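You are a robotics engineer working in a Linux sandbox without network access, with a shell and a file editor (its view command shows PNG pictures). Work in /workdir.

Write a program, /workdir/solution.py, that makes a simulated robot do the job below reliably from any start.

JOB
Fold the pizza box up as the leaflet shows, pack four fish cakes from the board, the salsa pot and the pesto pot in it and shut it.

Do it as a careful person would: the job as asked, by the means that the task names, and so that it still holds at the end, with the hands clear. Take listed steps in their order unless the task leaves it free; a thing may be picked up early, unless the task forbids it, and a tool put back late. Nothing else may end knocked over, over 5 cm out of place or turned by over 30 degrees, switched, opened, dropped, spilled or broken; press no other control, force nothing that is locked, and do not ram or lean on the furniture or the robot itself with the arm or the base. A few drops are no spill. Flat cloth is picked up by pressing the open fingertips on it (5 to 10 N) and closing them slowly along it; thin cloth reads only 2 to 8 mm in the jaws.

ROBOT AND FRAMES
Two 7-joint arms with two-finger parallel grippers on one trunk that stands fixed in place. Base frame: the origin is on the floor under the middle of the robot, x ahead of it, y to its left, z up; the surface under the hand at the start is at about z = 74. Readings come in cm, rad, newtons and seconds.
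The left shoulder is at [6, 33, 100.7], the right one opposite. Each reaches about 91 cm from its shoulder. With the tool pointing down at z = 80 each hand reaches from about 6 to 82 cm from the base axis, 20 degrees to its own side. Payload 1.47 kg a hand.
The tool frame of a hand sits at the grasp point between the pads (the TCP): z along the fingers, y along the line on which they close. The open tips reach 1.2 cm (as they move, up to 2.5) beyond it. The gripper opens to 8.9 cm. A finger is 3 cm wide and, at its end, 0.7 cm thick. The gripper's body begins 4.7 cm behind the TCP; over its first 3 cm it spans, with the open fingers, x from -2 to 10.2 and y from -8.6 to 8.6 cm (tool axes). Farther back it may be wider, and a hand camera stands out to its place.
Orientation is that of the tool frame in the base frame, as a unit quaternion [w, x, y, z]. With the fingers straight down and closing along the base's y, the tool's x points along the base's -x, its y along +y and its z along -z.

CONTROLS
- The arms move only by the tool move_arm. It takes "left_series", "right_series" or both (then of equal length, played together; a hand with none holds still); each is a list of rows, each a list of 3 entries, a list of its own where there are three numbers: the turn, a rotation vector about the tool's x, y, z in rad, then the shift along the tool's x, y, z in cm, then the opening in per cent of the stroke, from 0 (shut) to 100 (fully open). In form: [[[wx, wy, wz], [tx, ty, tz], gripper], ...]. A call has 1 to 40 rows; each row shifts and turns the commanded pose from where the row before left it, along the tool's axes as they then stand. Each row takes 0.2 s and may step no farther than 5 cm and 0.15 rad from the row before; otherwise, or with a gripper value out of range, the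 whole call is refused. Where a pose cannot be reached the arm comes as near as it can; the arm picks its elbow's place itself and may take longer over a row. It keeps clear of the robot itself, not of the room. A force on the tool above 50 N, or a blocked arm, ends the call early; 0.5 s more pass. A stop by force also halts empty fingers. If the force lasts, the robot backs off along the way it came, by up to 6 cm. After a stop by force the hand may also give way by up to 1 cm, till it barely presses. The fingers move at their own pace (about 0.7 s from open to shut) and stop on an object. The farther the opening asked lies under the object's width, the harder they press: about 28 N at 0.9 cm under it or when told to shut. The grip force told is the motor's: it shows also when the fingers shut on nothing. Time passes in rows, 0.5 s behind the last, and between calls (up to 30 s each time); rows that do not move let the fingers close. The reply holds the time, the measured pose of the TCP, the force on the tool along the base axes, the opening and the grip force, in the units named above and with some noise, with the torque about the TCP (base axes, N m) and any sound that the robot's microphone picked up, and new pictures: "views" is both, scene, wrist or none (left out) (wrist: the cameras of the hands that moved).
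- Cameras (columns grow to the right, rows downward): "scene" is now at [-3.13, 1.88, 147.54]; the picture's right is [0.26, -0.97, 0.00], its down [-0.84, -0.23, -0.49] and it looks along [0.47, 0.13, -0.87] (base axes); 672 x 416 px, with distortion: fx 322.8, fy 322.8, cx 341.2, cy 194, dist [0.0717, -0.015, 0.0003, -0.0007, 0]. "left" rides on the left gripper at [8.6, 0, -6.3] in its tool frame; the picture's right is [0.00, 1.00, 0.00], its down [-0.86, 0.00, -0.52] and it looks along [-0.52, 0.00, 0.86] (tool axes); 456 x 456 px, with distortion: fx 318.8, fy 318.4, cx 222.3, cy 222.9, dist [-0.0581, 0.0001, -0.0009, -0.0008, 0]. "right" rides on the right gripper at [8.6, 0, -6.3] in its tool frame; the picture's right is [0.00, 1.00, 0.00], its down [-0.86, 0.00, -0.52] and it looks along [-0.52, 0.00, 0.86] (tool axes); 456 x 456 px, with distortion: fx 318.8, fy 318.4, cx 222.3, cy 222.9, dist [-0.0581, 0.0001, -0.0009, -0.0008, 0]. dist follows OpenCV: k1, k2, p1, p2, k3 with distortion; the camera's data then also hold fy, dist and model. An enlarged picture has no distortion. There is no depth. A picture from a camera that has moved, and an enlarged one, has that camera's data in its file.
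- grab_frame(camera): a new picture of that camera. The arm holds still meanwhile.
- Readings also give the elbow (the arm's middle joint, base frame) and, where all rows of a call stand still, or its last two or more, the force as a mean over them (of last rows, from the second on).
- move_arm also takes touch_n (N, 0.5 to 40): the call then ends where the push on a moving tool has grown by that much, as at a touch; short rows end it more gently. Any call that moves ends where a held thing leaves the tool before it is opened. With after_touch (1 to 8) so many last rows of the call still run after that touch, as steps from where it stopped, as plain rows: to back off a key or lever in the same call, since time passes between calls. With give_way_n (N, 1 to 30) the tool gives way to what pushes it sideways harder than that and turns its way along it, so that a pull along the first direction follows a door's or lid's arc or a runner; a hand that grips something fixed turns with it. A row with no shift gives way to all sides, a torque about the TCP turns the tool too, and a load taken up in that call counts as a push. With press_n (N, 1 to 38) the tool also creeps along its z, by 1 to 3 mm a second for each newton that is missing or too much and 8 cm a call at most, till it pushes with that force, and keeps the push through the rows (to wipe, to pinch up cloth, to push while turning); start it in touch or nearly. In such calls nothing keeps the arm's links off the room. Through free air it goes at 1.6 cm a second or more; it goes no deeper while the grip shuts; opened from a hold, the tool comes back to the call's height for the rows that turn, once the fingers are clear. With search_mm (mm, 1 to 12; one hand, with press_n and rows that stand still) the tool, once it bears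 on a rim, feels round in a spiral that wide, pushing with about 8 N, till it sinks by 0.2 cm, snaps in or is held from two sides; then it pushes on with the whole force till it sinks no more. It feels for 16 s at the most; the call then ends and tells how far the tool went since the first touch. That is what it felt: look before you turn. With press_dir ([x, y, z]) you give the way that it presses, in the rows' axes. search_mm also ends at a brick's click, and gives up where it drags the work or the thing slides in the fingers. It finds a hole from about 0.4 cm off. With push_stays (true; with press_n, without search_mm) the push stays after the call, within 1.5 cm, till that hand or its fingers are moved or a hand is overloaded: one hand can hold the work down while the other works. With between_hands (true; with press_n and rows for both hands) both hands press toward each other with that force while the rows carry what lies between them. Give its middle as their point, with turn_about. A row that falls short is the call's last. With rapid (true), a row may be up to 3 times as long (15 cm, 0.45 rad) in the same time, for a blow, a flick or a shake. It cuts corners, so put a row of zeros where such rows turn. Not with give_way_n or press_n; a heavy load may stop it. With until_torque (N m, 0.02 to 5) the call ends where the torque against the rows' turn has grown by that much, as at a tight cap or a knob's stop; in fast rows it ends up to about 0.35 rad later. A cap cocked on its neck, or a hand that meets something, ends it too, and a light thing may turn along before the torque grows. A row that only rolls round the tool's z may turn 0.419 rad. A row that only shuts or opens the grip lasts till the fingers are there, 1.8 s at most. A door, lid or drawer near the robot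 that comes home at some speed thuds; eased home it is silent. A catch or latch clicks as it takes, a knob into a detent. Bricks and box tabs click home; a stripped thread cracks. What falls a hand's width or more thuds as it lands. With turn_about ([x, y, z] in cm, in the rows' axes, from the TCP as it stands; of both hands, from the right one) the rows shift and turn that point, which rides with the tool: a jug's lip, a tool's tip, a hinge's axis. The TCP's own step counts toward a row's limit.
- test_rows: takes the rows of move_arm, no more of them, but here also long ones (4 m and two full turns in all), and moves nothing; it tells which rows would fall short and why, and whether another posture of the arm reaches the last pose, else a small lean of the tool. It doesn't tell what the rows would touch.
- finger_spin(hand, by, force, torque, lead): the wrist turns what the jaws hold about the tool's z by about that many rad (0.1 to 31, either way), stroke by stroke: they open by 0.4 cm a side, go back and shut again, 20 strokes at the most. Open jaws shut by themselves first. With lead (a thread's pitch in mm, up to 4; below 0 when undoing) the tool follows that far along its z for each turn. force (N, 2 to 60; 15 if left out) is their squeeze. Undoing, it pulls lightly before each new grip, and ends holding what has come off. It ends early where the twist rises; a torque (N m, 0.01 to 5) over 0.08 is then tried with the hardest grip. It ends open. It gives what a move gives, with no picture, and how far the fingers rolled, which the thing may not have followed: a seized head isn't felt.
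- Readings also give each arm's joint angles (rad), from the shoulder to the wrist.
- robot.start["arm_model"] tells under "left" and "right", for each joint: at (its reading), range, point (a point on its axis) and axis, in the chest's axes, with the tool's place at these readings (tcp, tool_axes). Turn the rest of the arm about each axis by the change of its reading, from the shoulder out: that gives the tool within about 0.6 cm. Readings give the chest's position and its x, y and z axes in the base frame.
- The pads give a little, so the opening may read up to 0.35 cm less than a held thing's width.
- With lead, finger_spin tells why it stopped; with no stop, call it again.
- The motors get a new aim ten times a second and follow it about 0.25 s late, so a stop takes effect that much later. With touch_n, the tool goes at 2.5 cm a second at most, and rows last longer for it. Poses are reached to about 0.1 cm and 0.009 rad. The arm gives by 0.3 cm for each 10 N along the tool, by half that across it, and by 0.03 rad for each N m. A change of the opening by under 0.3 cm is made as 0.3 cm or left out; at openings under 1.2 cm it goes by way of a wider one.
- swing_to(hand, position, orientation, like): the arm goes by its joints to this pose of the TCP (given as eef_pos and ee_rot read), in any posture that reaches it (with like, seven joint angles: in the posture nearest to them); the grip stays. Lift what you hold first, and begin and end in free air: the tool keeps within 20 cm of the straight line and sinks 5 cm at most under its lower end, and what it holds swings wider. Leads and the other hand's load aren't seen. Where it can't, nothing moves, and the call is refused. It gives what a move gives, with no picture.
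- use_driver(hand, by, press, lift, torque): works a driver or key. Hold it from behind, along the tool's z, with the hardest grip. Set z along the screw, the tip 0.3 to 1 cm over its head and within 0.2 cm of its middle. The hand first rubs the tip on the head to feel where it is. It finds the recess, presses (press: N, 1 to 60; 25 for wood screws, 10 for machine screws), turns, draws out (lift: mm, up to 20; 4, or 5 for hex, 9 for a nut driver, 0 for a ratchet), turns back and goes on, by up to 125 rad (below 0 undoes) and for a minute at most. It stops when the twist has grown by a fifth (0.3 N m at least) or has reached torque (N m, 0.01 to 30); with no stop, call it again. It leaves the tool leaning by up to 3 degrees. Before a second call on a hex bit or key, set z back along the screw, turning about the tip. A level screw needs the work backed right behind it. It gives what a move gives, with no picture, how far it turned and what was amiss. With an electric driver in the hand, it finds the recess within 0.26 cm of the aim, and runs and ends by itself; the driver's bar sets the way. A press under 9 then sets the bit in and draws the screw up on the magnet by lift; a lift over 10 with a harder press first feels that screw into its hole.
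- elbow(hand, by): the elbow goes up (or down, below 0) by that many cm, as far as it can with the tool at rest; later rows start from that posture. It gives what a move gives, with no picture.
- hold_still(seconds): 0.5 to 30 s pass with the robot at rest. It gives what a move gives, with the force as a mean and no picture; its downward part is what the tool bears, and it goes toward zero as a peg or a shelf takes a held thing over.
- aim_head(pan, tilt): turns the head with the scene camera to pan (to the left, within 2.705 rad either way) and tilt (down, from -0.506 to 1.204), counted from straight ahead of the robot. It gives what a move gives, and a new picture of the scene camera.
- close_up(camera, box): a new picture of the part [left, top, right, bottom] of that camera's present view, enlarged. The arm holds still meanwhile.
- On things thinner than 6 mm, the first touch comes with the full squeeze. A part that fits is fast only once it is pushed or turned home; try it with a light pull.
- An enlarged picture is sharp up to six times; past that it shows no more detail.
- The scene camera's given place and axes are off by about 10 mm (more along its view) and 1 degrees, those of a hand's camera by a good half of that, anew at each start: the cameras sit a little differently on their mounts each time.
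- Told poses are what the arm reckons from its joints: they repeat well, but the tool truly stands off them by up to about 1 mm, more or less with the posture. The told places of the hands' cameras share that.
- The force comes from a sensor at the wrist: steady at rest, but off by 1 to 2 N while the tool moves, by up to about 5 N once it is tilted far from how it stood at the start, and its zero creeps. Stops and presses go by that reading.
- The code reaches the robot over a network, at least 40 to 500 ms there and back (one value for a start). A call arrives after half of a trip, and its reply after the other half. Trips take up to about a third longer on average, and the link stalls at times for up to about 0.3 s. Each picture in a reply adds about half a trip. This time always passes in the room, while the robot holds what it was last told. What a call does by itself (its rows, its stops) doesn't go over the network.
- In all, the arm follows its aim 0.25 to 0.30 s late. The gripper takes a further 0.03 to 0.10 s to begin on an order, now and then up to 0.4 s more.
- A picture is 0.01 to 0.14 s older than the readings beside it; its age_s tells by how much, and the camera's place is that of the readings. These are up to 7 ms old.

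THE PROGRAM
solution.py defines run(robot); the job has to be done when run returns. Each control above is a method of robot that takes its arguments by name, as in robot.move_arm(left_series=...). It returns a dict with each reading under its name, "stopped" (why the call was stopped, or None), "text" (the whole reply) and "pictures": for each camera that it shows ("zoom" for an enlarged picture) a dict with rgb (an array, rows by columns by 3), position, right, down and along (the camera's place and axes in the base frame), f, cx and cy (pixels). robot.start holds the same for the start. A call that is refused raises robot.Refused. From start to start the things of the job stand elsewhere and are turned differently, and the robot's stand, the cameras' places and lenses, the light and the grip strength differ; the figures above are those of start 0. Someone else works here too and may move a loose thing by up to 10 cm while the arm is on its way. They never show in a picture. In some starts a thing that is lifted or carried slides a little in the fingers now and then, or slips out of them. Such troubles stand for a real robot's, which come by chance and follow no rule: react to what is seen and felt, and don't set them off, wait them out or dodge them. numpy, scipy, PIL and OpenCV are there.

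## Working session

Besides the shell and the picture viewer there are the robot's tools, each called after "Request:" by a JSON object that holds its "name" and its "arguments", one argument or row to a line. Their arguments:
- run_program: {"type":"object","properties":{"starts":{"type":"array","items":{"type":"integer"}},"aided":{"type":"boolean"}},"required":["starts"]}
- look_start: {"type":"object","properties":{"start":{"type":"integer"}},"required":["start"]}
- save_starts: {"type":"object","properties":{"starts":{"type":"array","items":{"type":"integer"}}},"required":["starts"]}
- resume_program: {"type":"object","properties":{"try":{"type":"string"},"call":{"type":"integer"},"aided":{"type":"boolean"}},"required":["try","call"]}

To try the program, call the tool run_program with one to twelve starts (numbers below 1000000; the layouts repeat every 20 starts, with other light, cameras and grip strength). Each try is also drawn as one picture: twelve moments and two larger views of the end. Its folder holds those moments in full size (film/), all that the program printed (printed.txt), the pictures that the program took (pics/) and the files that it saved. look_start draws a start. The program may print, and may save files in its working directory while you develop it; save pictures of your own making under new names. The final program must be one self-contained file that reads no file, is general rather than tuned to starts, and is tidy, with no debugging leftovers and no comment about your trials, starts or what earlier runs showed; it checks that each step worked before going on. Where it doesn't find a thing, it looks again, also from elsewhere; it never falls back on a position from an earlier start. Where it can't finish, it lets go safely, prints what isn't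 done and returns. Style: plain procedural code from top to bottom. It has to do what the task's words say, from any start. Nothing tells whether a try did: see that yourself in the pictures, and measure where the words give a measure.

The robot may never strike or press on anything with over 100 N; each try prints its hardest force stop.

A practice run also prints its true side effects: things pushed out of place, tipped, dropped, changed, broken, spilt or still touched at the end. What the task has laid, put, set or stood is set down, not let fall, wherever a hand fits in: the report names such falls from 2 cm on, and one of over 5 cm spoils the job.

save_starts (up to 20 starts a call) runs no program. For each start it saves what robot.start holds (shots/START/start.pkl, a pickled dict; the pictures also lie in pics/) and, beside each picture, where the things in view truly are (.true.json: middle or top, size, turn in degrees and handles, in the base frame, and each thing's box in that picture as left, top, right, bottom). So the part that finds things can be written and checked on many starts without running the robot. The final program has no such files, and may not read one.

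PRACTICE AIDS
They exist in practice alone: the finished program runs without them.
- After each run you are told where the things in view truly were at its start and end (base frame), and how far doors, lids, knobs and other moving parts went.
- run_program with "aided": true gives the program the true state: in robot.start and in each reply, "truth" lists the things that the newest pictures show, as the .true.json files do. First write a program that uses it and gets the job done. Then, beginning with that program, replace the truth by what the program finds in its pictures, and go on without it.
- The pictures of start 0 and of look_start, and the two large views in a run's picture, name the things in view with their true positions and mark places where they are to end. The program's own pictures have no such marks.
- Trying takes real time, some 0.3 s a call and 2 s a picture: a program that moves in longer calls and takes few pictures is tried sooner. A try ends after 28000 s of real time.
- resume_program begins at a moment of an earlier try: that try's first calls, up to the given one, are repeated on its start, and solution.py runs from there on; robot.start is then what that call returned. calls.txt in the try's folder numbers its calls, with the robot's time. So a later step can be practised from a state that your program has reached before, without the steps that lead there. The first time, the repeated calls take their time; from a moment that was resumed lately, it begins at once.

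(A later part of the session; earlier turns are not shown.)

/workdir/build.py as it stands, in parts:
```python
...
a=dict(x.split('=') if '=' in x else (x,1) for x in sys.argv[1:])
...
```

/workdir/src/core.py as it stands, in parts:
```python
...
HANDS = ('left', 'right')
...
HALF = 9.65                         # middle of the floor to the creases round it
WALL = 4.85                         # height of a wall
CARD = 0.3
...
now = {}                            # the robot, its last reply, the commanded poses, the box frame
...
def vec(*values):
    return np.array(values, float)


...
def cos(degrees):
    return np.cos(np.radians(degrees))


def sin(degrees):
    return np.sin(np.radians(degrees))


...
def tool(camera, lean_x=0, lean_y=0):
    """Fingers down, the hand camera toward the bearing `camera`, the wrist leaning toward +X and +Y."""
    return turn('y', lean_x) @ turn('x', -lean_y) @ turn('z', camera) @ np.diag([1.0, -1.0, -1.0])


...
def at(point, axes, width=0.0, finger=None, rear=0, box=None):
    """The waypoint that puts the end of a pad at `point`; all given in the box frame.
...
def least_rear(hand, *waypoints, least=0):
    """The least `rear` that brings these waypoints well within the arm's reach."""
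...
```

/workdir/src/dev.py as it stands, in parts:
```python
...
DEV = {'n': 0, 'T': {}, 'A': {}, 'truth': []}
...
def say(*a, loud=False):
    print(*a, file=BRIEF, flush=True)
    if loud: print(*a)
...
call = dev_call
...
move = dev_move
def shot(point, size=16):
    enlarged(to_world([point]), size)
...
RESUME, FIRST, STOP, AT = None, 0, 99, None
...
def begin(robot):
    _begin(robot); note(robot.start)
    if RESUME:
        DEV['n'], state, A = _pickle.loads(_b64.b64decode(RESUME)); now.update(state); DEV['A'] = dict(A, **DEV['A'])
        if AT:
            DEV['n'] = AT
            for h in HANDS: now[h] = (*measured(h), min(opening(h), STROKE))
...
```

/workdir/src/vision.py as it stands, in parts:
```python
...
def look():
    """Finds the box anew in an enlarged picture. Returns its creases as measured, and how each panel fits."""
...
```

```bash
cd /workdir && ls runs | tail -12; cat st.sh b.sh build.py; sh st.sh 079_start1 4 200 | head -30; sh st.sh 079_start4 4 200 | head -14; sh st.sh 079_start8 4 200 | head -14
```

```text
076_start4
076_start5
077_start1
077_start4
078_start1
078_start4
078_start6
078_start8
079_start1
079_start4
079_start6
079_start8
# st.sh RUN STEP [width]: the lines of one step
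d=$(ls -d runs/$1 runs/$1_* 2>/dev/null | head -1)
sed -n "/^== step $2 /,/^== done $2\|^FAILED/p" $d/brief.txt | sed -E 's/fit_box:[0-9]+<//; s/<[a-z_]+:[0-9]+//; s/-0\.0 /0 /g; s/([[ ])0\.0 /\10 /g; s/^([0-9]+) t[0-9]+/\1/' | cut -c1-${3:-135}
# b.sh RUN [grep pattern]
d=$(ls -d runs/$1 runs/$1_* 2>/dev/null | head -1); grep -E "${2:-.}" $d/brief.txt | sed -E 's/fit_box:[0-9]+<//; s/<[a-z_]+:[0-9]+//; s/-0\.0 /0 /g; s/([[ ])0\.0 /\10 /g' | cut -c1-${3:-170}
"""build.py [final] | [stop=N] [from=RUN:STEP] [extra=file]"""
import sys,glob,base64,pickle,py_compile
a=dict(x.split('=') if '=' in x else (x,1) for x in sys.argv[1:])
s=''.join(open('src/%s.py'%n).read() for n in 'core vision fold pack lid main'.split())
if 'final' not in a:
    st=''
    if 'from' in a:
        r,k=a['from'].split(':'); d=sorted(glob.glob('runs/%s*'%r))[-1]; b=open('%s/state%s.pkl'%(d,k),'rb').read()
        st+='RESUME, FIRST = %r, %s\n'%(base64.b64encode(b).decode(),k); print('resume',d,'call',pickle.loads(b)[0])
    if 'at' in a: st+='AT = %s\n'%a['at']
    if 'stop' in a: st+='STOP = %s\n'%a['stop']
    if 'extra' in a: st+=open(a['extra']).read()
    s+=open('src/dev.py').read().replace('#SETTINGS',st)
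open('solution.py','w').write(s); py_compile.compile('solution.py',doraise=True)
== step 4 roll_inner_wall call 135
   fit 136 look:561 [38.2 -20.3 1.1] share 1.00/147 box[0.16 -0.28 -0.11] fs=84(18/18) ffe=83(0/0) fbe=-14(0/0) ns=135(26/26) nfe=83(0/0) nbe=-36(7/7) fw=33(6/6)
137 crease_wall_top:885 L[0 9.9 6.1] F[-0.3 3.1 2.1] w0.3 g25.5 fw=84 iw=-1 lfe=88 ls=83 rfe=89 rs=85
138 crease_wall_top:886 L[0 14.6 1.1] F[-0.6 8.1 4.4] w0.3 g24.8 fw=1 iw=76 lfe=81 rfe=84 wt=28
139 crease_wall_top:887 L[0 14.6 1.1] F[-0.8 7.8 4.0] w0.3 g25.1 R[0 -2.0 0.8] F[-0.5 -2.2 33.8] w0.0 g21.8 
140 crease_wall_top:888 L[0 14.7 9.3] F[-0.2 -0.1 -0.1] w7.0 g0.0 fw=19 iw=43 wt=13
141 roll_inner_wall:904 L[0 15.7 6.4] F[-0.1 0.5 -0.2] w7.0 g0.1 
142 roll_inner_wall:905 L[0 8.0 7.4] F[-1.2 3.6 0.5] w7.1 g1.4 fw=81 lfe=88 rfe=88
143 roll_inner_wall:907 L[0 8.0 3.5] F[-0.2 0.1 3.4] w4.9 g1.6 fw=86 iw=76 wt=25
144 roll_inner_wall:908 L[0.2 8.0 2.2] F[-4.9 3.1 23.5] w3.0 g6.3 fw=91 iw=109 lfe=91 ls=85 rfe=91 wt=34
145 roll_inner_wall:911 L[0.3 8.9 1.9] F[2.9 -7.4 0.1] w1.6 g3.1 iw=121 lfe=90 ls=87 rfe=90 rs=87 wt=46
  ! 145 roll_inner_wall:911 stopped in row 9 (left hand): the held thing left the tool; the commanded pose is now the measured one
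146 roll_inner_wall:911 R[0 -2.0 0.8] F[-2.4 1.0 35.6] w0.0 g21.5 
147 roll_inner_wall:911 L[0.1 8.9 1.8] F[4.2 -1.5 2.2] w1.6 g3.4 
148 roll_inner_wall:912 L[0 9.2 1.3] F[-0.9 5.2 14.4] w0.9 g18.2 wt=59
149 roll_inner_wall:916 L[-0.2 9.2 1.2] F[-1.0 -2.7 -0.0] w3.1 g1.4 iw=117 wt=46
150 roll_inner_wall:917 L[0 9.2 6.0] F[-0.2 -0.5 1.0] w0.0 g22.7 fw=51 iw=81 lfe=85 rfe=84 wt=30
151 roll_inner_wall:918 L[-0.1 8.9 5.0] F[-1.4 -0.3 9.7] w0.0 g22.1 iw=91 lfe=88 ls=90 rfe=88 rs=90 wt=32
152 roll_inner_wall:919 L[-0.1 9.3 10.0] F[0.1 -0.5 -0.2] w0.0 g22.5 iw=72 lfe=85 ls=87 rfe=84 rs=87 wt=28
153 roll_inner_wall:904 L[0 15.6 6.4] F[-0.1 0.1 0.2] w7.0 g0.0 
154 roll_inner_wall:905 L[0 7.9 7.3] F[-0.9 2.2 0.7] w7.0 g1.0 fw=85 lfe=89 ls=85 rfe=89 rs=85
155 roll_inner_wall:907 L[-0.1 8.1 3.3] F[0.2 3.3 1.9] w5.0 g1.3 fw=79 iw=79 wt=30
156 roll_inner_wall:908 L[-0.2 8.3 0.9] F[0.2 -1.0 1.5] w3.0 g1.2 fw=89 iw=110 ls=87 rs=87 wt=42
  ! 156 roll_inner_wall:908 stopped in row 10 (left hand): the held thing left the tool; the commanded pose is now the measured one
157 roll_inner_wall:908 R[0 -2.0 0.9] F[-4.6 0.9 37.8] w0.0 g22.3 
158 roll_inner_wall:908 L[-0.2 8.3 0.9] F[-1.7 -2.0 -0.6] w3.0 g1.3 
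159 roll_inner_wall:911 L[0.1 9.0 1.5] F[0.1 -3.9 -4.3] w1.5 g3.9 fw=90 iw=122 wt=47
  ! 159 roll_inner_wall:911 stopped in row 8 (left hand): the held thing left the tool; the commanded pose is now the measured one
160 roll_inner_wall:911 R[0 -2.0 0.8] F[-2.8 -0.7 36.8] w0.0 g22.1 
161 roll_inner_wall:911 L[0 9.0 1.6] F[2.9 -2.7 -1.2] w1.5 g3.1 
== step 4 roll_inner_wall call 124
   fit 125 look:561 [52.1 -31.6 1.5] share 0.94/139 box[0.05 -0.24 -0.46] fs=84(13/13) ffe=83(0/0) fbe=-14(0/0) ns=117(26/26) nfe=83(0/0) nbe=-15(6/6) fw=32(5/6)
126 crease_wall_top:885 L[0 10.0 6.3] F[0 3.3 2.2] w0.3 g24.8 fw=84 iw=-2 lfe=88 ls=82 rfe=89
127 crease_wall_top:886 L[0 14.1 1.6] F[-0.5 5.4 5.7] w0.3 g24.8 fw=-0 iw=23 lfe=80 rfe=84 wt=83
128 crease_wall_top:887 L[0 14.1 1.6] F[-0.6 5.1 5.5] w0.3 g24.9 R[0 -1.9 0.8] F[-1.4 -1.1 32.5] w0.0 g21.8 iw=21 wt=84
129 crease_wall_top:888 L[-0.1 14.7 9.4] F[-0.2 0.4 -0.1] w7.0 g0.1 fw=16 iw=10 wt=47
130 roll_inner_wall:904 L[-0.1 16.0 6.4] F[-0.5 0.1 0.2] w7.0 g0.0 
131 roll_inner_wall:905 L[0 8.3 7.2] F[-0.5 3.4 0.5] w7.0 g1.8 fw=80 lfe=88 rfe=88 rs=83
132 roll_inner_wall:907 L[0 8.2 3.5] F[0.1 0.2 4.3] w5.0 g1.8 fw=88 iw=20 lfe=94 ls=87 rfe=94 rs=87 wt=78
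133 roll_inner_wall:908 L[-0.2 8.3 1.3] F[-0.2 -1.8 3.7] w3.0 g1.7 fw=91 iw=55 lfe=92 ls=90 rfe=92 rs=90 wt=98
134 roll_inner_wall:911 L[-0.3 8.9 1.4] F[2.7 -8.0 -5.5] w1.7 g8.3 fw=89 iw=93 lfe=90 ls=89 rfe=90 rs=89 wt=76
135 roll_inner_wall:912 L[-0.3 9.2 1.4] F[-3.5 2.0 9.2] w0.9 g25.3 iw=109 wt=71
136 roll_inner_wall:916 L[-0.1 9.5 1.2] F[-0.1 0.2 0.1] w3.0 g0.1 iw=102 wt=77
137 roll_inner_wall:917 L[-0.1 9.4 6.1] F[0 0.2 0.6] w0.0 g20.9 
== step 4 roll_inner_wall call 122
   fit 123 look:561 [42.2 -18.1 -0.6] share 1.00/152 box[0.14 -0.02 -0.43] fs=84(17/17) ffe=83(0/0) fbe=-14(0/0) ns=126(26/26) nfe=83(0/0) nbe=-26(7/7) fw=29(6/6)
124 crease_wall_top:885 L[0 9.9 6.1] F[0.9 3.6 2.2] w0.3 g25.3 fw=86 iw=-2 lfe=89 ls=82 rfe=89 rs=84
125 crease_wall_top:886 L[0 14.2 1.3] F[-0.6 4.9 4.4] w0.3 g24.9 fw=-0 iw=14 lfe=81 rfe=83 wt=91
126 crease_wall_top:887 L[0 14.2 1.3] F[-0.8 4.6 4.2] w0.3 g24.7 R[0.1 -1.7 0.8] F[-0.6 -5.4 35.6] w0.0 g22.1 
127 crease_wall_top:888 L[0 14.7 9.3] F[0.6 0.7 0.0] w7.0 g0.1 fw=16 iw=6 wt=52
128 roll_inner_wall:904 L[-0.1 15.7 6.4] F[0.5 0.4 0.4] w7.0 g0.0 
129 roll_inner_wall:905 L[-0.1 8.0 7.4] F[0.4 3.8 -0.3] w7.1 g2.0 fw=84 lfe=89 rfe=88
130 roll_inner_wall:907 L[0 8.1 3.5] F[0.7 2.5 3.6] w5.0 g0.9 fw=91 iw=12 lfe=98 ls=87 rfe=98 rs=87 wt=78
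131 roll_inner_wall:908 L[0.1 8.3 1.5] F[-0.4 1.9 7.3] w2.9 g3.8 iw=51 lfe=92 ls=90 rfe=92 rs=90 wt=98
  ! 131 roll_inner_wall:908 stopped in row 10 (left hand): the held thing left the tool; the commanded pose is now the measured one
132 roll_inner_wall:908 R[0.1 -1.7 0.8] F[-2.0 -4.1 36.9] w0.0 g21.8 
133 roll_inner_wall:908 L[0.1 8.3 1.3] F[0 3.5 7.6] w2.9 g3.7 lfe=90 rfe=90
134 roll_inner_wall:911 L[0 8.9 1.2] F[4.7 -4.7 -6.6] w2.0 g16.2 fw=89 iw=78 wt=86
```

View /workdir/start0/pics/000_scene.png

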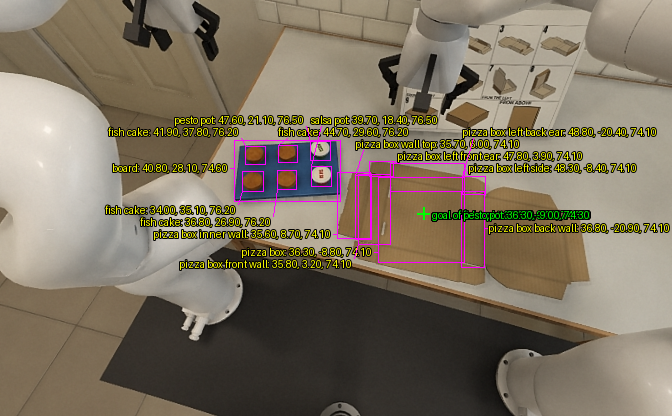

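```bash
cd /workdir && rm -rf old/src_e && cp -r src old/src_e && python3 - <<'E'
s=open('build.py').read()
s=s.replace("""        r,k=a['from'].split(':'); d=sorted(glob.glob('runs/%s*'%r))[-1]; b=open('%s/state%s.pkl'%(d,k),'rb').read()
        st+='RESUME, FIRST = %r, %s\\n'%(base64.b64encode(b).decode(),k); print('resume',d,'call',pickle.loads(b)[0])
""","""        rs,k=a['from'].split(':'); B=[]
        for r in rs.split(','):
            d=(glob.glob('runs/%s'%r) or sorted(glob.glob('runs/%s*'%r)))[-1]; b=open('%s/state%s.pkl'%(d,k),'rb').read()
            B.append(base64.b64encode(b).decode()); print('resume',d,'call',pickle.loads(b)[0])
        st+='RESUME, FIRST = %r, %s\\n'%(B,k)
""")
open('build.py','w').write(s)
s=open('src/dev.py').read()
s=s.replace("""        DEV['n'], state, A = _pickle.loads(_b64.b64decode(RESUME)); now.update""","""        DEV['n'], state, A = min((_pickle.loads(_b64.b64decode(b)) for b in RESUME), key=lambda s: sum(np.linalg.norm(s[1][h][0] - now[h][0]) for h in HANDS)); now.update""")
open('src/dev.py','w').write(s)
E
cat > x1.py <<'E'
def crease_wall_top():
    rear = 0
    def outer(y, z, lean, width):
        return at((0, HALF + y, z), tool(0, 0, lean), width, (0, 1, 0), rear)
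    def pinch(wall, lean, width=0.0):
        radius = WALL - np.interp(wall, (0, 30, 70, 90), (0.3, 0.45, 0.3, 0))
        crease = vec(0, HALF + radius * cos(wall), CARD / 2 + radius * sin(wall))
        return at(crease + 0.35 * vec(0, sin(lean), cos(lean)), tool(0, 0, lean), width, rear=rear)
    look()
    now['box'][1] += DY
    rear = least_rear('left', pinch(0, -15), pinch(90, 0))
    say('rear', rear)
    way = [outer(*point) for point in ((11, 8, 10, 6), (10.6, 3.5, 10, 6), (8, 4, 15, 5), (5, 5.4, 20, 4), (2.5, 6, 12, 3))]
    move({'left': way + [pinch(88, 2, width) for width in (2, 0.9, 0)]}, step=1.5, settle=3)
    for w in (75, 60, 45, 30, 15, 0):
        move({'left': [pinch(w + 7, 0), pinch(w, 0)]}, step=1, settle=1); shot((0, 12, 3), 6)
    move({'left': [pinch(0, lean) for lean in (-5, -10, -15)]}, step=1, settle=2); shot((0, 12, 3), 6)
    call('hold_still', seconds=4)
    move({'left': [pinch(0, -12), pinch(15, -5), pinch(15, 0, 4), pinch(15, 0, 6), outer(8.5, 9, 5, 7)]}, step=1)
    now['box'][1] -= DY
DY = 0
E
python3 build.py from=079_start1,079_start4,079_start8,079_start6:4 stop=4 extra=x1.py
```

```text
resume runs/079_start1 call 135
resume runs/079_start4 call 124
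resume runs/079_start8 call 122
resume runs/079_start6 call 112
```

Request:
{"name": "resume_program", "arguments": {
  "try": "079_start1",
  "call": 135,
  "aided": true
}}

```text
start 1: the program ran to its end; ended at 292 s after 30 calls; force stops 0; side effects: cake box is still touched; picture: runs/080_start1/film.png
truly, at the start (base frame, cm): pizza box middle [47.9, -19.7, 74.1], turned -159.0 degrees; fish cake middle [48.1, 16.7, 76.2], turned -106.0 degrees; pizza box inside top [47.9, -19.9, 74.3], turned -159.0 degrees; fish cake middle [36.8, 12.7, 76.2], turned -156.0 degrees; fish cake middle [40.6, 20.4, 76.2], turned -56.0 degrees; fish cake middle [44.3, 9.0, 76.2], turned 154.0 degrees; salsa pot middle [52.1, 24.8, 76.5], turned -26.0 degrees; pesto pot middle [44.5, 28.5, 76.5], turned -6.0 degrees; pizza box front wall middle [43.6, -8.4, 74.1], turned to -0.0 degrees (shut 90.0, open 0.0); pizza box wall top middle [42.7, -5.9, 74.1], turned to -0.0 degrees (shut 90.0, open 0.0); pizza box inner wall middle [41.7, -3.4, 74.1], turned to 0.0 degrees (shut 90.0, open 0.0); pizza box right front ear middle [32.3, -12.5, 74.1], turned to -0.0 degrees (shut 90.0, open 0.0); pizza box left front ear middle [54.8, -4.0, 74.1], turned to -0.0 degrees (shut 90.0, open 0.0); pizza box right side middle [36.6, -24.0, 74.1], turned to 0.0 degrees (shut 90.0, open 0.0); pizza box left side middle [59.2, -15.5, 74.1], turned to 0.0 degrees (shut 90.0, open 0.0); board middle [44.4, 18.7, 74.6], turned -26.0 degrees
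truly, at the end (base frame, cm): pizza box middle [38.4, -20.4, 74.1], turned -179.0 degrees; fish cake middle [48.1, 16.7, 76.2], turned -106.0 degrees; pizza box inside top [38.4, -20.6, 74.3], turned -179.0 degrees; fish cake middle [36.8, 12.7, 76.2], turned -156.0 degrees; fish cake middle [40.6, 20.4, 76.2], turned -56.0 degrees; fish cake middle [44.3, 9.0, 76.2], turned 154.0 degrees; salsa pot middle [52.1, 24.8, 76.5], turned -26.0 degrees; pesto pot middle [44.5, 28.5, 76.5], turned -6.0 degrees; pizza box wall top middle [38.2, -11.1, 79.0], turned to 81.1 degrees (shut 90.0, open 0.0); pizza box back wall middle [38.6, -32.5, 74.1], turned to 0.0 degrees (shut 90.0, open 0.0); pizza box inner wall middle [38.2, -11.4, 76.7], turned to 98.0 degrees (shut 90.0, open 0.0); pizza box front wall middle [38.2, -10.7, 76.6], turned to 89.5 degrees (shut 90.0, open 0.0); pizza box right side middle [28.7, -20.6, 76.6], turned to 88.8 degrees (shut 90.0, open 0.0); pizza box left side middle [48.1, -20.2, 76.6], turned to 88.8 degrees (shut 90.0, open 0.0); pizza box right front ear middle [31.4, -11.2, 76.6], turned to 89.6 degrees (shut 90.0, open 0.0); pizza box left front ear middle [44.9, -10.9, 76.6], turned to 89.6 degrees (shut 90.0, open 0.0)
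truly, parts that move: pizza box front wall turns from 90 (shut) to 0 (open) degrees: -0 at the start, -0 to 90.5 on the way, 89.5 at the end; pizza box wall top turns from 90 (shut) to 0 (open) degrees: -0 at the start, -0.6 to 97 on the way, 81.1 at the end; pizza box inner wall turns from 90 (shut) to 0 (open) degrees: 0 at the start, -1.1 to 108.7 on the way, 98 at the end; pizza box right front ear turns from 90 (shut) to 0 (open) degrees: -0 at the start, -27.9 to 150 on the way, 89.6 at the end; pizza box left front ear turns from 90 (shut) to 0 (open) degrees: -0 at the start, -30.5 to 149.6 on the way, 89.6 at the end; pizza box right side turns from 90 (shut) to 0 (open) degrees: 0 at the start, 0 to 146.5 on the way, 88.8 at the end; pizza box left side turns from 90 (shut) to 0 (open) degrees: 0 at the start, 0 to 147.4 on the way, 88.8 at the end; pizza box right lid wing turns from 90 (shut) to 0 (open) degrees: 0 at the start, 0 to 0.1 on the way, 0.1 at the end
t292 165 fw=90 iw=98 lbe=-13 lfe=90 ls=89 rbe=-12 rfe=90 rs=89 wt=81
```

Request:
{"name": "resume_program", "arguments": {
  "try": "079_start4",
  "call": 124,
  "aided": true
}}

```text
start 4: the program ran to its end; ended at 310 s after 30 calls; force stops 0; side effects: cake box is still touched; picture: runs/081_start4/film.png
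truly, at the start (base frame, cm): pizza box middle [50.4, -31.0, 74.1], turned -177.0 degrees; fish cake middle [55.0, 1.9, 76.2], turned -167.0 degrees; pizza box inside top [50.4, -31.2, 74.3], turned -177.0 degrees; fish cake middle [61.7, -3.2, 76.2], turned 143.0 degrees; fish cake middle [60.2, 8.7, 76.2], turned -67.0 degrees; fish cake middle [66.9, 3.6, 76.2], turned -117.0 degrees; salsa pot middle [72.4, 10.8, 76.5], turned -37.0 degrees; pesto pot middle [65.7, 15.8, 76.5], turned -17.0 degrees; pizza box back wall middle [51.0, -43.1, 74.1], turned to -0.0 degrees (shut 90.0, open 0.0); pizza box right side middle [38.3, -31.7, 74.1], turned to 0.0 degrees (shut 90.0, open 0.0); pizza box left side middle [62.4, -30.3, 74.1], turned to 0.0 degrees (shut 90.0, open 0.0); pizza box front wall middle [49.7, -18.9, 74.1], turned to -0.0 degrees (shut 90.0, open 0.0); pizza box right back ear middle [39.0, -43.7, 74.1], turned to 0.0 degrees (shut 90.0, open 0.0); pizza box wall top middle [49.6, -16.2, 74.1], turned to -0.0 degrees (shut 90.0, open 0.0); pizza box left back ear middle [63.1, -42.4, 74.1], turned to 0.0 degrees (shut 90.0, open 0.0); pizza box right front ear middle [37.7, -19.4, 74.1], turned to -0.0 degrees (shut 90.0, open 0.0)
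truly, at the end (base frame, cm): pizza box middle [52.3, -31.7, 74.1], turned -179.0 degrees; fish cake middle [55.0, 1.9, 76.2], turned -167.0 degrees; pizza box inside top [52.3, -31.9, 74.3], turned -179.0 degrees; fish cake middle [61.7, -3.2, 76.2], turned 143.0 degrees; fish cake middle [60.2, 8.7, 76.2], turned -67.0 degrees; fish cake middle [66.9, 3.6, 76.2], turned -117.0 degrees; salsa pot middle [72.4, 10.8, 76.5], turned -37.0 degrees; pesto pot middle [65.7, 15.8, 76.5], turned -17.0 degrees; pizza box wall top middle [52.0, -22.3, 79.0], turned to 80.9 degrees (shut 90.0, open 0.0); pizza box back wall middle [52.6, -43.8, 74.2], turned to 0.0 degrees (shut 90.0, open 0.0); pizza box right side middle [42.6, -31.9, 76.6], turned to 88.7 degrees (shut 90.0, open 0.0); pizza box inner wall middle [52.1, -22.7, 76.7], turned to 98.1 degrees (shut 90.0, open 0.0); pizza box front wall middle [52.0, -22.0, 76.6], turned to 89.5 degrees (shut 90.0, open 0.0); pizza box left side middle [62.0, -31.5, 76.6], turned to 88.7 degrees (shut 90.0, open 0.0); pizza box right front ear middle [45.3, -22.5, 76.6], turned to 89.6 degrees (shut 90.0, open 0.0); pizza box left front ear middle [58.8, -22.2, 76.6], turned to 89.6 degrees (shut 90.0, open 0.0)
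truly, parts that move: pizza box back wall turns from 90 (shut) to 0 (open) degrees: -0 at the start, -0 to 0.2 on the way, 0 at the end; pizza box right side turns from 90 (shut) to 0 (open) degrees: 0 at the start, 0 to 143.6 on the way, 88.7 at the end; pizza box left side turns from 90 (shut) to 0 (open) degrees: 0 at the start, 0 to 146.7 on the way, 88.7 at the end; pizza box front wall turns from 90 (shut) to 0 (open) degrees: -0 at the start, -0 to 89.7 on the way, 89.5 at the end; pizza box right back ear turns from 90 (shut) to 0 (open) degrees: 0 at the start, -20.7 to 0 on the way, -7 at the end; pizza box wall top turns from 90 (shut) to 0 (open) degrees: -0 at the start, -0 to 97.5 on the way, 80.9 at the end; pizza box left back ear turns from 90 (shut) to 0 (open) degrees: 0 at the start, -27.9 to 0 on the way, -11.9 at the end; pizza box right front ear turns from 90 (shut) to 0 (open) degrees: -0 at the start, -20.7 to 152.7 on the way, 89.6 at the end
t310 154 fw=90 iw=98 lbe=-12 lfe=90 ls=89 rbe=-7 rfe=90 rs=89 wt=81
```

```bash
cd /workdir && sh st.sh 080 4 150 | grep -v "^  !\|look" | cut -c1-140| head -26; sh st.sh 081 4 150 | grep -v "^  !\|look"| head -22
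```

```text
== step 4 roll_inner_wall call 135
rear 0
137 crease_wall_top:1316 L[0 10.0 5.3] F[-0.3 3.0 2.1] w0.3 g25.0 fw=83 lbe=-13 lfe=88 ls=83 rbe=-12 rfe=89 rs=85 wt=6
138 crease_wall_top:1318 L[0 10.8 5.1] F[-0.4 0.6 4.5] w0.3 g25.2 fw=73 iw=4 lfe=86 wt=12
140 crease_wall_top:1318 L[0 11.8 4.8] F[-1.0 1.2 7.5] w0.3 g24.4 fw=62 iw=9 lfe=84 rfe=85 wt=18
142 crease_wall_top:1318 L[0 12.8 4.0] F[-2.0 3.1 8.8] w0.3 g25.0 fw=47 iw=12 lfe=81 wt=31
144 crease_wall_top:1318 L[0 13.6 3.0] F[-2.4 5.9 8.1] w0.3 g25.0 fw=30 wt=48
146 crease_wall_top:1318 L[0 14.1 1.8] F[-1.4 4.0 6.0] w0.3 g24.7 fw=16 wt=62
148 crease_wall_top:1318 L[0 14.3 0.5] F[-0.9 2.1 3.8] w0.3 g25.0 fw=0 wt=78
150 crease_wall_top:1319 L[0 14.2 0.6] F[0.5 2.1 3.8] w0.3 g24.1 wt=94
152 crease_wall_top:1320 L[0 14.2 0.6] F[0.4 1.6 3.4] w0.3 g25.2 R[0 -2.0 0.8] F[-0.6 -2.0 33.9] w0.0 g21.9 iw=10
153 crease_wall_top:1321 L[-0.1 14.8 9.3] F[-0.1 -0.1 -0.2] w6.9 g0.2 fw=15 iw=1 wt=54
154 roll_inner_wall:904 L[0 15.8 6.4] F[-0.1 0.2 0.2] w6.9 g0.0 
155 roll_inner_wall:905 L[0 8.1 7.3] F[-0.6 3.7 0.5] w7.0 g1.8 fw=80 lfe=88 rfe=88
156 roll_inner_wall:907 L[0 8.0 3.5] F[0.4 0.8 3.3] w5.0 g0.7 fw=84 iw=8 lfe=95 ls=88 rfe=93 rs=88 wt=86
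157 roll_inner_wall:908 L[0 8.4 1.2] F[-0.1 -2.0 3.1] w3.0 g1.1 fw=89 iw=58 lfe=90 ls=91 rfe=90 rs=90 wt=97
158 roll_inner_wall:911 L[-0.1 8.9 1.5] F[1.4 -7.5 -4.7] w1.6 g4.2 iw=93 ls=90 wt=76
159 roll_inner_wall:912 L[-0.1 9.0 1.5] F[0.2 -0.7 -0.5] w1.6 g4.5 
160 roll_inner_wall:912 R[0 -1.9 0.8] F[-3.7 0.8 36.7] w0.0 g22.0 
161 roll_inner_wall:912 L[-0.1 9.2 1.2] F[-4.6 4.0 13.2] w0.9 g24.3 iw=109 rs=88 wt=72
162 roll_inner_wall:916 L[0 9.4 1.2] F[-0.1 -0.1 0.1] w3.0 g0.1 iw=102 wt=77
163 roll_inner_wall:917 L[0 9.3 6.0] F[0.2 -0.2 -0.1] w0.0 g21.0 
164 roll_inner_wall:918 L[0 9.1 5.1] F[-2.6 2.7 9.9] w0.0 g22.3 fw=90 iw=98 wt=81
165 roll_inner_wall:919 L[0 9.2 10.0] F[0.1 -0.1 -0.3] w0.0 g20.6 
== done 4 t292 [38.2 -20.3 1.1] box[0.16 -0.08 -0.11] fw=90 iw=98 lbe=-13 lfe=90 ls=89 rbe=-12 rfe=90 rs=89 wt=81
== step 4 roll_inner_wall call 124
rear 15
126 crease_wall_top:1316 L[-0.1 9.9 5.6] F[-0.1 3.6 3.0] w0.3 g24.8 fw=84 iw=-2 lbe=-12 lfe=88 ls=82 rbe=-7 rfe=89 rs=84 wt=6
127 crease_wall_top:1318 L[0 10.8 5.4] F[0.4 1.2 4.6] w0.3 g25.2 fw=74 iw=2 lfe=86 rfe=87 wt=13
129 crease_wall_top:1318 L[0 11.7 5.1] F[-0.3 1.0 6.2] w0.3 g24.4 fw=63 iw=6 lfe=84 rfe=85 wt=20
131 crease_wall_top:1318 L[0 12.6 4.4] F[-1.5 2.5 8.2] w0.3 g25.9 fw=50 lfe=80 wt=32
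133 crease_wall_top:1318 L[0 13.5 3.5] F[-3.5 6.9 8.8] w0.3 g24.9 fw=34 iw=8 wt=48
135 crease_wall_top:1318 L[0 14.1 2.2] F[-2.7 6.3 6.8] w0.3 g25.8 fw=16 wt=66
137 crease_wall_top:1318 L[0 14.3 0.9] F[-1.3 3.8 4.3] w0.3 g25.4 fw=1 wt=81
139 crease_wall_top:1319 L[0 14.1 0.9] F[-0.2 4.5 5.1] w0.3 g25.3 wt=96
141 crease_wall_top:1320 L[0 14.1 0.9] F[-0.3 4.4 4.7] w0.3 g25.1 R[0 -1.9 0.8] F[-1.3 -1.0 32.4] w0.0 g21.6 
142 crease_wall_top:1321 L[-0.1 14.7 9.5] F[-0.3 0.5 0.0] w7.1 g0.1 fw=16 iw=1 wt=55
143 roll_inner_wall:904 L[0 16.0 6.5] F[-0.1 0.2 0.2] w7.1 g0.1 
144 roll_inner_wall:905 L[0 8.3 7.4] F[-0.6 3.8 1.3] w7.1 g1.6 fw=81 lfe=88 rfe=88
145 roll_inner_wall:907 L[0 8.3 3.4] F[0.2 0.8 3.5] w5.0 g1.5 fw=87 iw=8 lfe=93 ls=89 rfe=93 rs=89 wt=90
146 roll_inner_wall:908 L[-0.1 8.3 1.3] F[0.3 -2.0 3.0] w3.1 g0.6 fw=89 iw=57 lfe=90 rfe=90 rs=91 wt=98
147 roll_inner_wall:911 L[0 9.1 1.6] F[0.3 -3.0 -2.2] w1.5 g0.0 iw=100 rs=89 wt=79
148 roll_inner_wall:911 R[0 -1.9 0.8] F[-2.8 -0.8 34.5] w0.0 g21.7 
149 roll_inner_wall:911 L[0 9.2 2.0] F[-0.3 0.5 0.0] w1.5 g0.1 
150 roll_inner_wall:912 L[0 9.2 1.4] F[-0.8 0.5 5.5] w1.0 g27.7 wt=81
151 roll_inner_wall:916 L[-0.1 9.4 1.6] F[-0.1 0.2 0.1] w3.0 g0.2 iw=98
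152 roll_inner_wall:917 L[-0.1 9.4 6.3] F[-0.1 0.2 0.1] w0.0 g21.0 
```

```bash
cd /workdir && sed -i 's/^DY = 0/DY = 0.35/; s/crease + 0.35 \*/crease + 0.55 */' x1.py && python3 build.py from=079_start1,079_start4,079_start8,079_start6:4 stop=4 extra=x1.py
```

```text
resume runs/079_start1 call 135
resume runs/079_start4 call 124
resume runs/079_start8 call 122
resume runs/079_start6 call 112
```

Request:
{"name": "resume_program", "arguments": {
  "try": "079_start1",
  "call": 135,
  "aided": true
}}

```text
start 1: the program ran to its end; ended at 370 s after 64 calls; force stops 0; side effects: none; picture: runs/082_start1/film.png
truly, at the start (base frame, cm): pizza box middle [47.9, -19.7, 74.1], turned -159.0 degrees; fish cake middle [48.1, 16.7, 76.2], turned -106.0 degrees; pizza box inside top [47.9, -19.9, 74.3], turned -159.0 degrees; fish cake middle [36.8, 12.7, 76.2], turned -156.0 degrees; fish cake middle [40.6, 20.4, 76.2], turned -56.0 degrees; fish cake middle [44.3, 9.0, 76.2], turned 154.0 degrees; salsa pot middle [52.1, 24.8, 76.5], turned -26.0 degrees; pesto pot middle [44.5, 28.5, 76.5], turned -6.0 degrees; pizza box front wall middle [43.6, -8.4, 74.1], turned to -0.0 degrees (shut 90.0, open 0.0); pizza box wall top middle [42.7, -5.9, 74.1], turned to -0.0 degrees (shut 90.0, open 0.0); pizza box inner wall middle [41.7, -3.4, 74.1], turned to 0.0 degrees (shut 90.0, open 0.0); pizza box right front ear middle [32.3, -12.5, 74.1], turned to -0.0 degrees (shut 90.0, open 0.0); pizza box left front ear middle [54.8, -4.0, 74.1], turned to -0.0 degrees (shut 90.0, open 0.0); pizza box right side middle [36.6, -24.0, 74.1], turned to 0.0 degrees (shut 90.0, open 0.0); pizza box left side middle [59.2, -15.5, 74.1], turned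 to 0.0 degrees (shut 90.0, open 0.0); board middle [44.4, 18.7, 74.6], turned -26.0 degrees
truly, at the end (base frame, cm): pizza box middle [38.0, -20.4, 74.2], turned -179.0 degrees; fish cake middle [48.1, 16.7, 76.2], turned -106.0 degrees; pizza box inside top [38.0, -20.6, 74.3], turned -179.0 degrees; fish cake middle [36.8, 12.7, 76.2], turned -156.0 degrees; fish cake middle [40.6, 20.4, 76.2], turned -56.0 degrees; fish cake middle [44.3, 9.0, 76.2], turned 154.0 degrees; salsa pot middle [52.1, 24.8, 76.5], turned -26.0 degrees; pesto pot middle [44.5, 28.5, 76.5], turned -6.0 degrees; pizza box back wall middle [38.3, -32.5, 74.1], turned to -0.0 degrees (shut 90.0, open 0.0); pizza box right back ear middle [28.0, -32.6, 76.5], turned to -11.8 degrees (shut 90.0, open 0.0); pizza box left back ear middle [48.7, -32.2, 76.5], turned to -13.0 degrees (shut 90.0, open 0.0); pizza box lid middle [38.6, -44.1, 74.1], turned to 0.0 degrees (shut 90.0, open 0.0); pizza box right side middle [28.2, -20.7, 76.6], turned to 86.5 degrees (shut 90.0, open 0.0); pizza box left side middle [47.8, -20.2, 76.6], turned to 86.9 degrees (shut 90.0, open 0.0); pizza box right lid wing middle [27.5, -44.6, 74.2], turned to 0.1 degrees (shut 90.0, open 0.0); pizza box left lid wing middle [49.7, -44.1, 74.2], turned to 0.0 degrees (shut 90.0, open 0.0)
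truly, parts that move: pizza box front wall turns from 90 (shut) to 0 (open) degrees: -0 at the start, -0 to 90.6 on the way, 51.6 at the end; pizza box wall top turns from 90 (shut) to 0 (open) degrees: -0 at the start, -0 to 58.8 on the way, 31.7 at the end; pizza box inner wall turns from 90 (shut) to 0 (open) degrees: 0 at the start, 0 to 123.9 on the way, 72.8 at the end; pizza box right front ear turns from 90 (shut) to 0 (open) degrees: -0 at the start, -0 to 91.7 on the way, 84.6 at the end; pizza box left front ear turns from 90 (shut) to 0 (open) degrees: -0 at the start, -0 to 91.7 on the way, 84.9 at the end; pizza box right side turns from 90 (shut) to 0 (open) degrees: 0 at the start, 0 to 90.2 on the way, 86.5 at the end; pizza box left side turns from 90 (shut) to 0 (open) degrees: 0 at the start, 0 to 90.2 on the way, 86.9 at the end; pizza box back wall turns from 90 (shut) to 0 (open) degrees: 0 at the start, 0 to 0 on the way, -0 at the end
FAILED at 196 roll_inner_wall box[0.16 -0.08 -0.11] fw=52 iw=73 lbe=-13 lfe=85 ls=87 rbe=-12 rfe=85 rs=87 wt=32
Stopped: the tabs did not click into their slots. Not done: roll the inner wall into its slots; fold the back ears in; fold the back wall up; fold the wings and the flap in; pack the box; shut the box
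t370 199 fw=52 iw=73 lbe=-13 lfe=85 ls=87 rbe=-12 rfe=85 rs=86 wt=32
```

```bash
cd /workdir && sh st.sh 082 4 150 | grep -v "^  !\|look" | cut -c1-140| head -26
```

```text
== step 4 roll_inner_wall call 135
rear 0
137 crease_wall_top:1316 L[0 10.0 5.5] F[-0.1 2.8 2.0] w0.3 g24.8 fw=79 lbe=-13 lfe=88 ls=83 rbe=-12 rfe=88 rs=85 wt=8
138 crease_wall_top:1318 L[0 10.8 5.3] F[-0.3 0.3 2.9] w0.3 g25.0 fw=70 iw=7 lfe=86 wt=13
140 crease_wall_top:1318 L[0 11.7 4.9] F[-0.9 -0.3 4.2] w0.3 g24.9 fw=58 iw=13 lfe=83 rfe=85 wt=18
142 crease_wall_top:1318 L[0 12.7 4.2] F[-1.9 1.6 6.9] w0.3 g24.7 fw=45 iw=21 lfe=81 wt=23
144 crease_wall_top:1318 L[0 13.5 3.2] F[-1.9 3.2 6.8] w0.3 g24.7 fw=31 iw=30 wt=29
146 crease_wall_top:1318 L[0 14.1 2.1] F[-1.1 2.9 5.9] w0.3 g24.7 fw=17 iw=39 wt=33
148 crease_wall_top:1318 L[0 14.4 0.8] F[-1.7 3.8 4.3] w0.3 g25.1 fw=3 iw=53
150 crease_wall_top:1319 L[0 14.4 0.8] F[-0.1 4.6 4.6] w0.3 g25.5 iw=67 wt=35
152 crease_wall_top:1320 L[0 14.4 0.8] F[-0.2 4.2 4.3] w0.3 g24.7 R[0 -2.3 0.8] F[-0.6 -2.1 33.8] w0.0 g22.6 
153 crease_wall_top:1321 L[0 14.8 9.3] F[-0.2 -0.1 -0.1] w6.9 g0.1 fw=19 iw=37 wt=18
154 roll_inner_wall:904 L[0 15.7 6.4] F[-0.1 0.5 0.0] w6.9 g0.0 
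155 roll_inner_wall:905 L[0 8.0 7.4] F[-0.2 3.5 -0.2] w7.0 g1.7 fw=81 lfe=88 rfe=88
156 roll_inner_wall:907 L[-0.1 8.0 3.4] F[-0.8 0.1 3.6] w4.9 g1.9 fw=86 iw=68 wt=34
157 roll_inner_wall:908 L[0.2 8.0 2.3] F[-4.9 3.7 24.6] w3.0 g8.0 fw=91 iw=106 lfe=92 ls=85 rfe=92
158 roll_inner_wall:911 L[0.2 8.9 1.8] F[3.4 -6.9 1.3] w1.4 g0.1 iw=120 lfe=90 ls=87 rfe=90 rs=87 wt=50
159 roll_inner_wall:912 L[0.1 8.8 1.8] F[0 -1.0 0.6] w1.6 g2.2 wt=45
160 roll_inner_wall:912 R[0 -2.0 0.9] F[-0.1 0.7 3.1] w0.0 g21.9 iw=123 wt=42
161 roll_inner_wall:912 R[0 -2.0 0.8] F[-2.2 1.0 35.8] w0.0 g22.0 
162 roll_inner_wall:912 L[0 9.2 1.2] F[-2.6 3.3 11.0] w0.9 g24.8 iw=121 wt=58
163 roll_inner_wall:916 L[0 9.2 1.2] F[-0.3 -2.6 -0.3] w3.1 g1.2 iw=118 wt=46
164 roll_inner_wall:917 L[0 9.3 6.0] F[0.3 -0.2 1.0] w0.0 g23.1 fw=51 iw=81 lfe=85 rfe=84 wt=29
165 roll_inner_wall:918 L[0 8.9 5.1] F[-2.5 -1.1 8.8] w0.0 g21.6 iw=91 lfe=87 ls=90 rfe=88 rs=90 wt=32
166 roll_inner_wall:919 L[0 9.3 9.9] F[0 -0.1 -0.1] w0.0 g22.9 iw=72 lfe=85 ls=87 rfe=84 rs=87 wt=27
167 roll_inner_wall:904 L[0 15.7 6.4] F[-0.2 0 0.0] w7.0 g0.0 
```

```bash
cd /workdir && sed -i 's/crease + 0.55 \*/crease + np.interp(wall, (0, 60), (0.3, 0.15)) */' x1.py && python3 build.py from=079_start1,079_start4,079_start8,079_start6:4 stop=4 extra=x1.py
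```

```text
resume runs/079_start1 call 135
resume runs/079_start4 call 124
resume runs/079_start8 call 122
resume runs/079_start6 call 112
```

Request:
{"name": "resume_program", "arguments": {
  "try": "079_start1",
  "call": 135,
  "aided": true
}}

```text
start 1: the program ran to its end; ended at 289 s after 28 calls; force stops 0; side effects: cake box is still touched; picture: runs/083_start1/film.png
truly, at the start (base frame, cm): pizza box middle [47.9, -19.7, 74.1], turned -159.0 degrees; fish cake middle [48.1, 16.7, 76.2], turned -106.0 degrees; pizza box inside top [47.9, -19.9, 74.3], turned -159.0 degrees; fish cake middle [36.8, 12.7, 76.2], turned -156.0 degrees; fish cake middle [40.6, 20.4, 76.2], turned -56.0 degrees; fish cake middle [44.3, 9.0, 76.2], turned 154.0 degrees; salsa pot middle [52.1, 24.8, 76.5], turned -26.0 degrees; pesto pot middle [44.5, 28.5, 76.5], turned -6.0 degrees; pizza box front wall middle [43.6, -8.4, 74.1], turned to -0.0 degrees (shut 90.0, open 0.0); pizza box wall top middle [42.7, -5.9, 74.1], turned to -0.0 degrees (shut 90.0, open 0.0); pizza box inner wall middle [41.7, -3.4, 74.1], turned to 0.0 degrees (shut 90.0, open 0.0); pizza box right front ear middle [32.3, -12.5, 74.1], turned to -0.0 degrees (shut 90.0, open 0.0); pizza box left front ear middle [54.8, -4.0, 74.1], turned to -0.0 degrees (shut 90.0, open 0.0); pizza box right side middle [36.6, -24.0, 74.1], turned to 0.0 degrees (shut 90.0, open 0.0); pizza box left side middle [59.2, -15.5, 74.1], turned to 0.0 degrees (shut 90.0, open 0.0); board middle [44.4, 18.7, 74.6], turned -26.0 degrees
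truly, at the end (base frame, cm): pizza box middle [38.3, -20.4, 74.1], turned -179.0 degrees; fish cake middle [48.1, 16.7, 76.2], turned -106.0 degrees; pizza box inside top [38.3, -20.6, 74.3], turned -179.0 degrees; fish cake middle [36.8, 12.7, 76.2], turned -156.0 degrees; fish cake middle [40.6, 20.4, 76.2], turned -56.0 degrees; fish cake middle [44.3, 9.0, 76.2], turned 154.0 degrees; salsa pot middle [52.1, 24.8, 76.5], turned -26.0 degrees; pesto pot middle [44.5, 28.5, 76.5], turned -6.0 degrees; pizza box wall top middle [38.1, -11.1, 79.0], turned to 80.9 degrees (shut 90.0, open 0.0); pizza box inner wall middle [38.1, -11.5, 76.7], turned to 98.1 degrees (shut 90.0, open 0.0); pizza box back wall middle [38.6, -32.5, 74.2], turned to 0.0 degrees (shut 90.0, open 0.0); pizza box front wall middle [38.1, -10.7, 76.6], turned to 89.5 degrees (shut 90.0, open 0.0); pizza box right side middle [28.6, -20.7, 76.6], turned to 89.1 degrees (shut 90.0, open 0.0); pizza box left side middle [48.0, -20.2, 76.6], turned to 89.3 degrees (shut 90.0, open 0.0); pizza box right front ear middle [31.3, -11.2, 76.6], turned to 89.6 degrees (shut 90.0, open 0.0); pizza box left front ear middle [44.9, -10.9, 76.6], turned to 89.6 degrees (shut 90.0, open 0.0)
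truly, parts that move: pizza box front wall turns from 90 (shut) to 0 (open) degrees: -0 at the start, -0 to 90.5 on the way, 89.5 at the end; pizza box wall top turns from 90 (shut) to 0 (open) degrees: -0 at the start, -0 to 97.5 on the way, 80.9 at the end; pizza box inner wall turns from 90 (shut) to 0 (open) degrees: 0 at the start, 0 to 106 on the way, 98.1 at the end; pizza box right front ear turns from 90 (shut) to 0 (open) degrees: -0 at the start, -0 to 91.3 on the way, 89.6 at the end; pizza box left front ear turns from 90 (shut) to 0 (open) degrees: -0 at the start, -0 to 91.3 on the way, 89.6 at the end; pizza box right side turns from 90 (shut) to 0 (open) degrees: 0 at the start, 0 to 91.4 on the way, 89.1 at the end; pizza box left side turns from 90 (shut) to 0 (open) degrees: 0 at the start, 0 to 90.1 on the way, 89.3 at the end; pizza box back wall turns from 90 (shut) to 0 (open) degrees: 0 at the start, 0 to 0 on the way, 0 at the end
t289 163 fw=90 iw=98 lbe=-13 lfe=90 ls=89 rbe=-12 rfe=90 rs=89 wt=81
```

```bash
cd /workdir && sh st.sh 083 4 150 | grep -v "^  !\|look" | cut -c1-140| head -13;  sed -i 's/^DY = 0.35/DY = -0.5/; s/(0.3, 0.15)/(0.15, -0.1)/' x1.py && python3 build.py from=079_start1,079_start4,079_start8,079_start6:4 stop=4 extra=x1.py
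```

```text
== step 4 roll_inner_wall call 135
rear 0
137 crease_wall_top:1316 L[0 10.0 5.1] F[0.5 2.5 0.8] w0.3 g25.0 fw=79 lbe=-13 lfe=88 ls=83 rbe=-12 rfe=88 rs=85 wt=8
138 crease_wall_top:1318 L[0 10.8 4.9] F[0.3 -0.6 2.6] w0.3 g25.2 fw=69 iw=4 lfe=86 wt=16
140 crease_wall_top:1318 L[0 11.8 4.4] F[0 -1.2 3.9] w0.3 g24.5 fw=56 iw=8 lfe=83 rfe=84 wt=24
142 crease_wall_top:1318 L[-0.1 12.7 3.6] F[0.6 -3.0 2.1] w0.3 g25.2 fw=42 lfe=81 wt=38
144 crease_wall_top:1318 L[0 13.3 2.8] F[-0.2 -2.6 3.1] w0.3 g25.1 fw=30 wt=50
146 crease_wall_top:1318 L[0 13.7 1.8] F[0.4 -3.2 3.9] w0.3 g25.4 fw=16 wt=63
148 crease_wall_top:1318 L[0 13.9 0.7] F[-0.4 -3.9 4.1] w0.3 g25.4 fw=4 wt=75
150 crease_wall_top:1319 L[0 13.9 0.6] F[1.2 -4.0 4.0] w0.3 g25.7 wt=92
152 crease_wall_top:1320 L[0 13.9 0.6] F[1.0 -4.0 3.8] w0.3 g24.9 R[0 -2.3 0.8] F[-0.6 -1.4 33.9] w0.0 g22.5 fw=2
153 crease_wall_top:1321 L[-0.1 14.8 9.2] F[-0.1 0.1 -0.2] w6.9 g0.1 fw=14 iw=1 wt=52
154 roll_inner_wall:904 L[-0.1 15.7 6.4] F[-0.2 0.3 0.3] w6.9 g0.0 
resume runs/079_start1 call 135
resume runs/079_start4 call 124
resume runs/079_start8 call 122
resume runs/079_start6 call 112
```

Request:
{"name": "resume_program", "arguments": {
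  "try": "079_start1",
  "call": 135,
  "aided": true
}}

```text
start 1: the program ran to its end; ended at 290 s after 28 calls; force stops 0; side effects: cake box is still touched; picture: runs/084_start1/film.png
truly, at the start (base frame, cm): pizza box middle [47.9, -19.7, 74.1], turned -159.0 degrees; fish cake middle [48.1, 16.7, 76.2], turned -106.0 degrees; pizza box inside top [47.9, -19.9, 74.3], turned -159.0 degrees; fish cake middle [36.8, 12.7, 76.2], turned -156.0 degrees; fish cake middle [40.6, 20.4, 76.2], turned -56.0 degrees; fish cake middle [44.3, 9.0, 76.2], turned 154.0 degrees; salsa pot middle [52.1, 24.8, 76.5], turned -26.0 degrees; pesto pot middle [44.5, 28.5, 76.5], turned -6.0 degrees; pizza box front wall middle [43.6, -8.4, 74.1], turned to -0.0 degrees (shut 90.0, open 0.0); pizza box wall top middle [42.7, -5.9, 74.1], turned to -0.0 degrees (shut 90.0, open 0.0); pizza box inner wall middle [41.7, -3.4, 74.1], turned to 0.0 degrees (shut 90.0, open 0.0); pizza box right front ear middle [32.3, -12.5, 74.1], turned to -0.0 degrees (shut 90.0, open 0.0); pizza box left front ear middle [54.8, -4.0, 74.1], turned to -0.0 degrees (shut 90.0, open 0.0); pizza box right side middle [36.6, -24.0, 74.1], turned to 0.0 degrees (shut 90.0, open 0.0); pizza box left side middle [59.2, -15.5, 74.1], turned to 0.0 degrees (shut 90.0, open 0.0); board middle [44.4, 18.7, 74.6], turned -26.0 degrees
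truly, at the end (base frame, cm): pizza box middle [38.3, -20.4, 74.1], turned -179.0 degrees; fish cake middle [48.1, 16.7, 76.2], turned -106.0 degrees; pizza box inside top [38.3, -20.6, 74.3], turned -179.0 degrees; fish cake middle [36.8, 12.7, 76.2], turned -156.0 degrees; fish cake middle [40.6, 20.4, 76.2], turned -56.0 degrees; fish cake middle [44.3, 9.0, 76.2], turned 154.0 degrees; salsa pot middle [52.1, 24.8, 76.5], turned -26.0 degrees; pesto pot middle [44.5, 28.5, 76.5], turned -6.0 degrees; pizza box wall top middle [38.1, -11.1, 79.0], turned to 82.1 degrees (shut 90.0, open 0.0); pizza box back wall middle [38.6, -32.5, 74.2], turned to 0.0 degrees (shut 90.0, open 0.0); pizza box inner wall middle [38.1, -11.5, 76.7], turned to 97.0 degrees (shut 90.0, open 0.0); pizza box front wall middle [38.1, -10.8, 76.6], turned to 89.4 degrees (shut 90.0, open 0.0); pizza box right side middle [28.6, -20.7, 76.6], turned to 88.9 degrees (shut 90.0, open 0.0); pizza box left side middle [48.0, -20.2, 76.6], turned to 89.3 degrees (shut 90.0, open 0.0); pizza box right front ear middle [31.3, -11.3, 76.6], turned to 89.6 degrees (shut 90.0, open 0.0); pizza box left front ear middle [44.9, -10.9, 76.6], turned to 89.6 degrees (shut 90.0, open 0.0)
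truly, parts that move: pizza box front wall turns from 90 (shut) to 0 (open) degrees: -0 at the start, -0 to 90.5 on the way, 89.4 at the end; pizza box wall top turns from 90 (shut) to 0 (open) degrees: -0 at the start, -0 to 97.8 on the way, 82.1 at the end; pizza box inner wall turns from 90 (shut) to 0 (open) degrees: 0 at the start, -2 to 108.8 on the way, 97 at the end; pizza box right front ear turns from 90 (shut) to 0 (open) degrees: -0 at the start, -0 to 92.6 on the way, 89.6 at the end; pizza box left front ear turns from 90 (shut) to 0 (open) degrees: -0 at the start, -0 to 94.3 on the way, 89.6 at the end; pizza box right side turns from 90 (shut) to 0 (open) degrees: 0 at the start, 0 to 91.4 on the way, 88.9 at the end; pizza box left side turns from 90 (shut) to 0 (open) degrees: 0 at the start, 0 to 91.3 on the way, 89.3 at the end; pizza box back wall turns from 90 (shut) to 0 (open) degrees: 0 at the start, 0 to 0 on the way, 0 at the end
t290 163 fw=89 iw=97 lbe=-13 lfe=90 ls=89 rbe=-12 rfe=90 rs=89 wt=82
```

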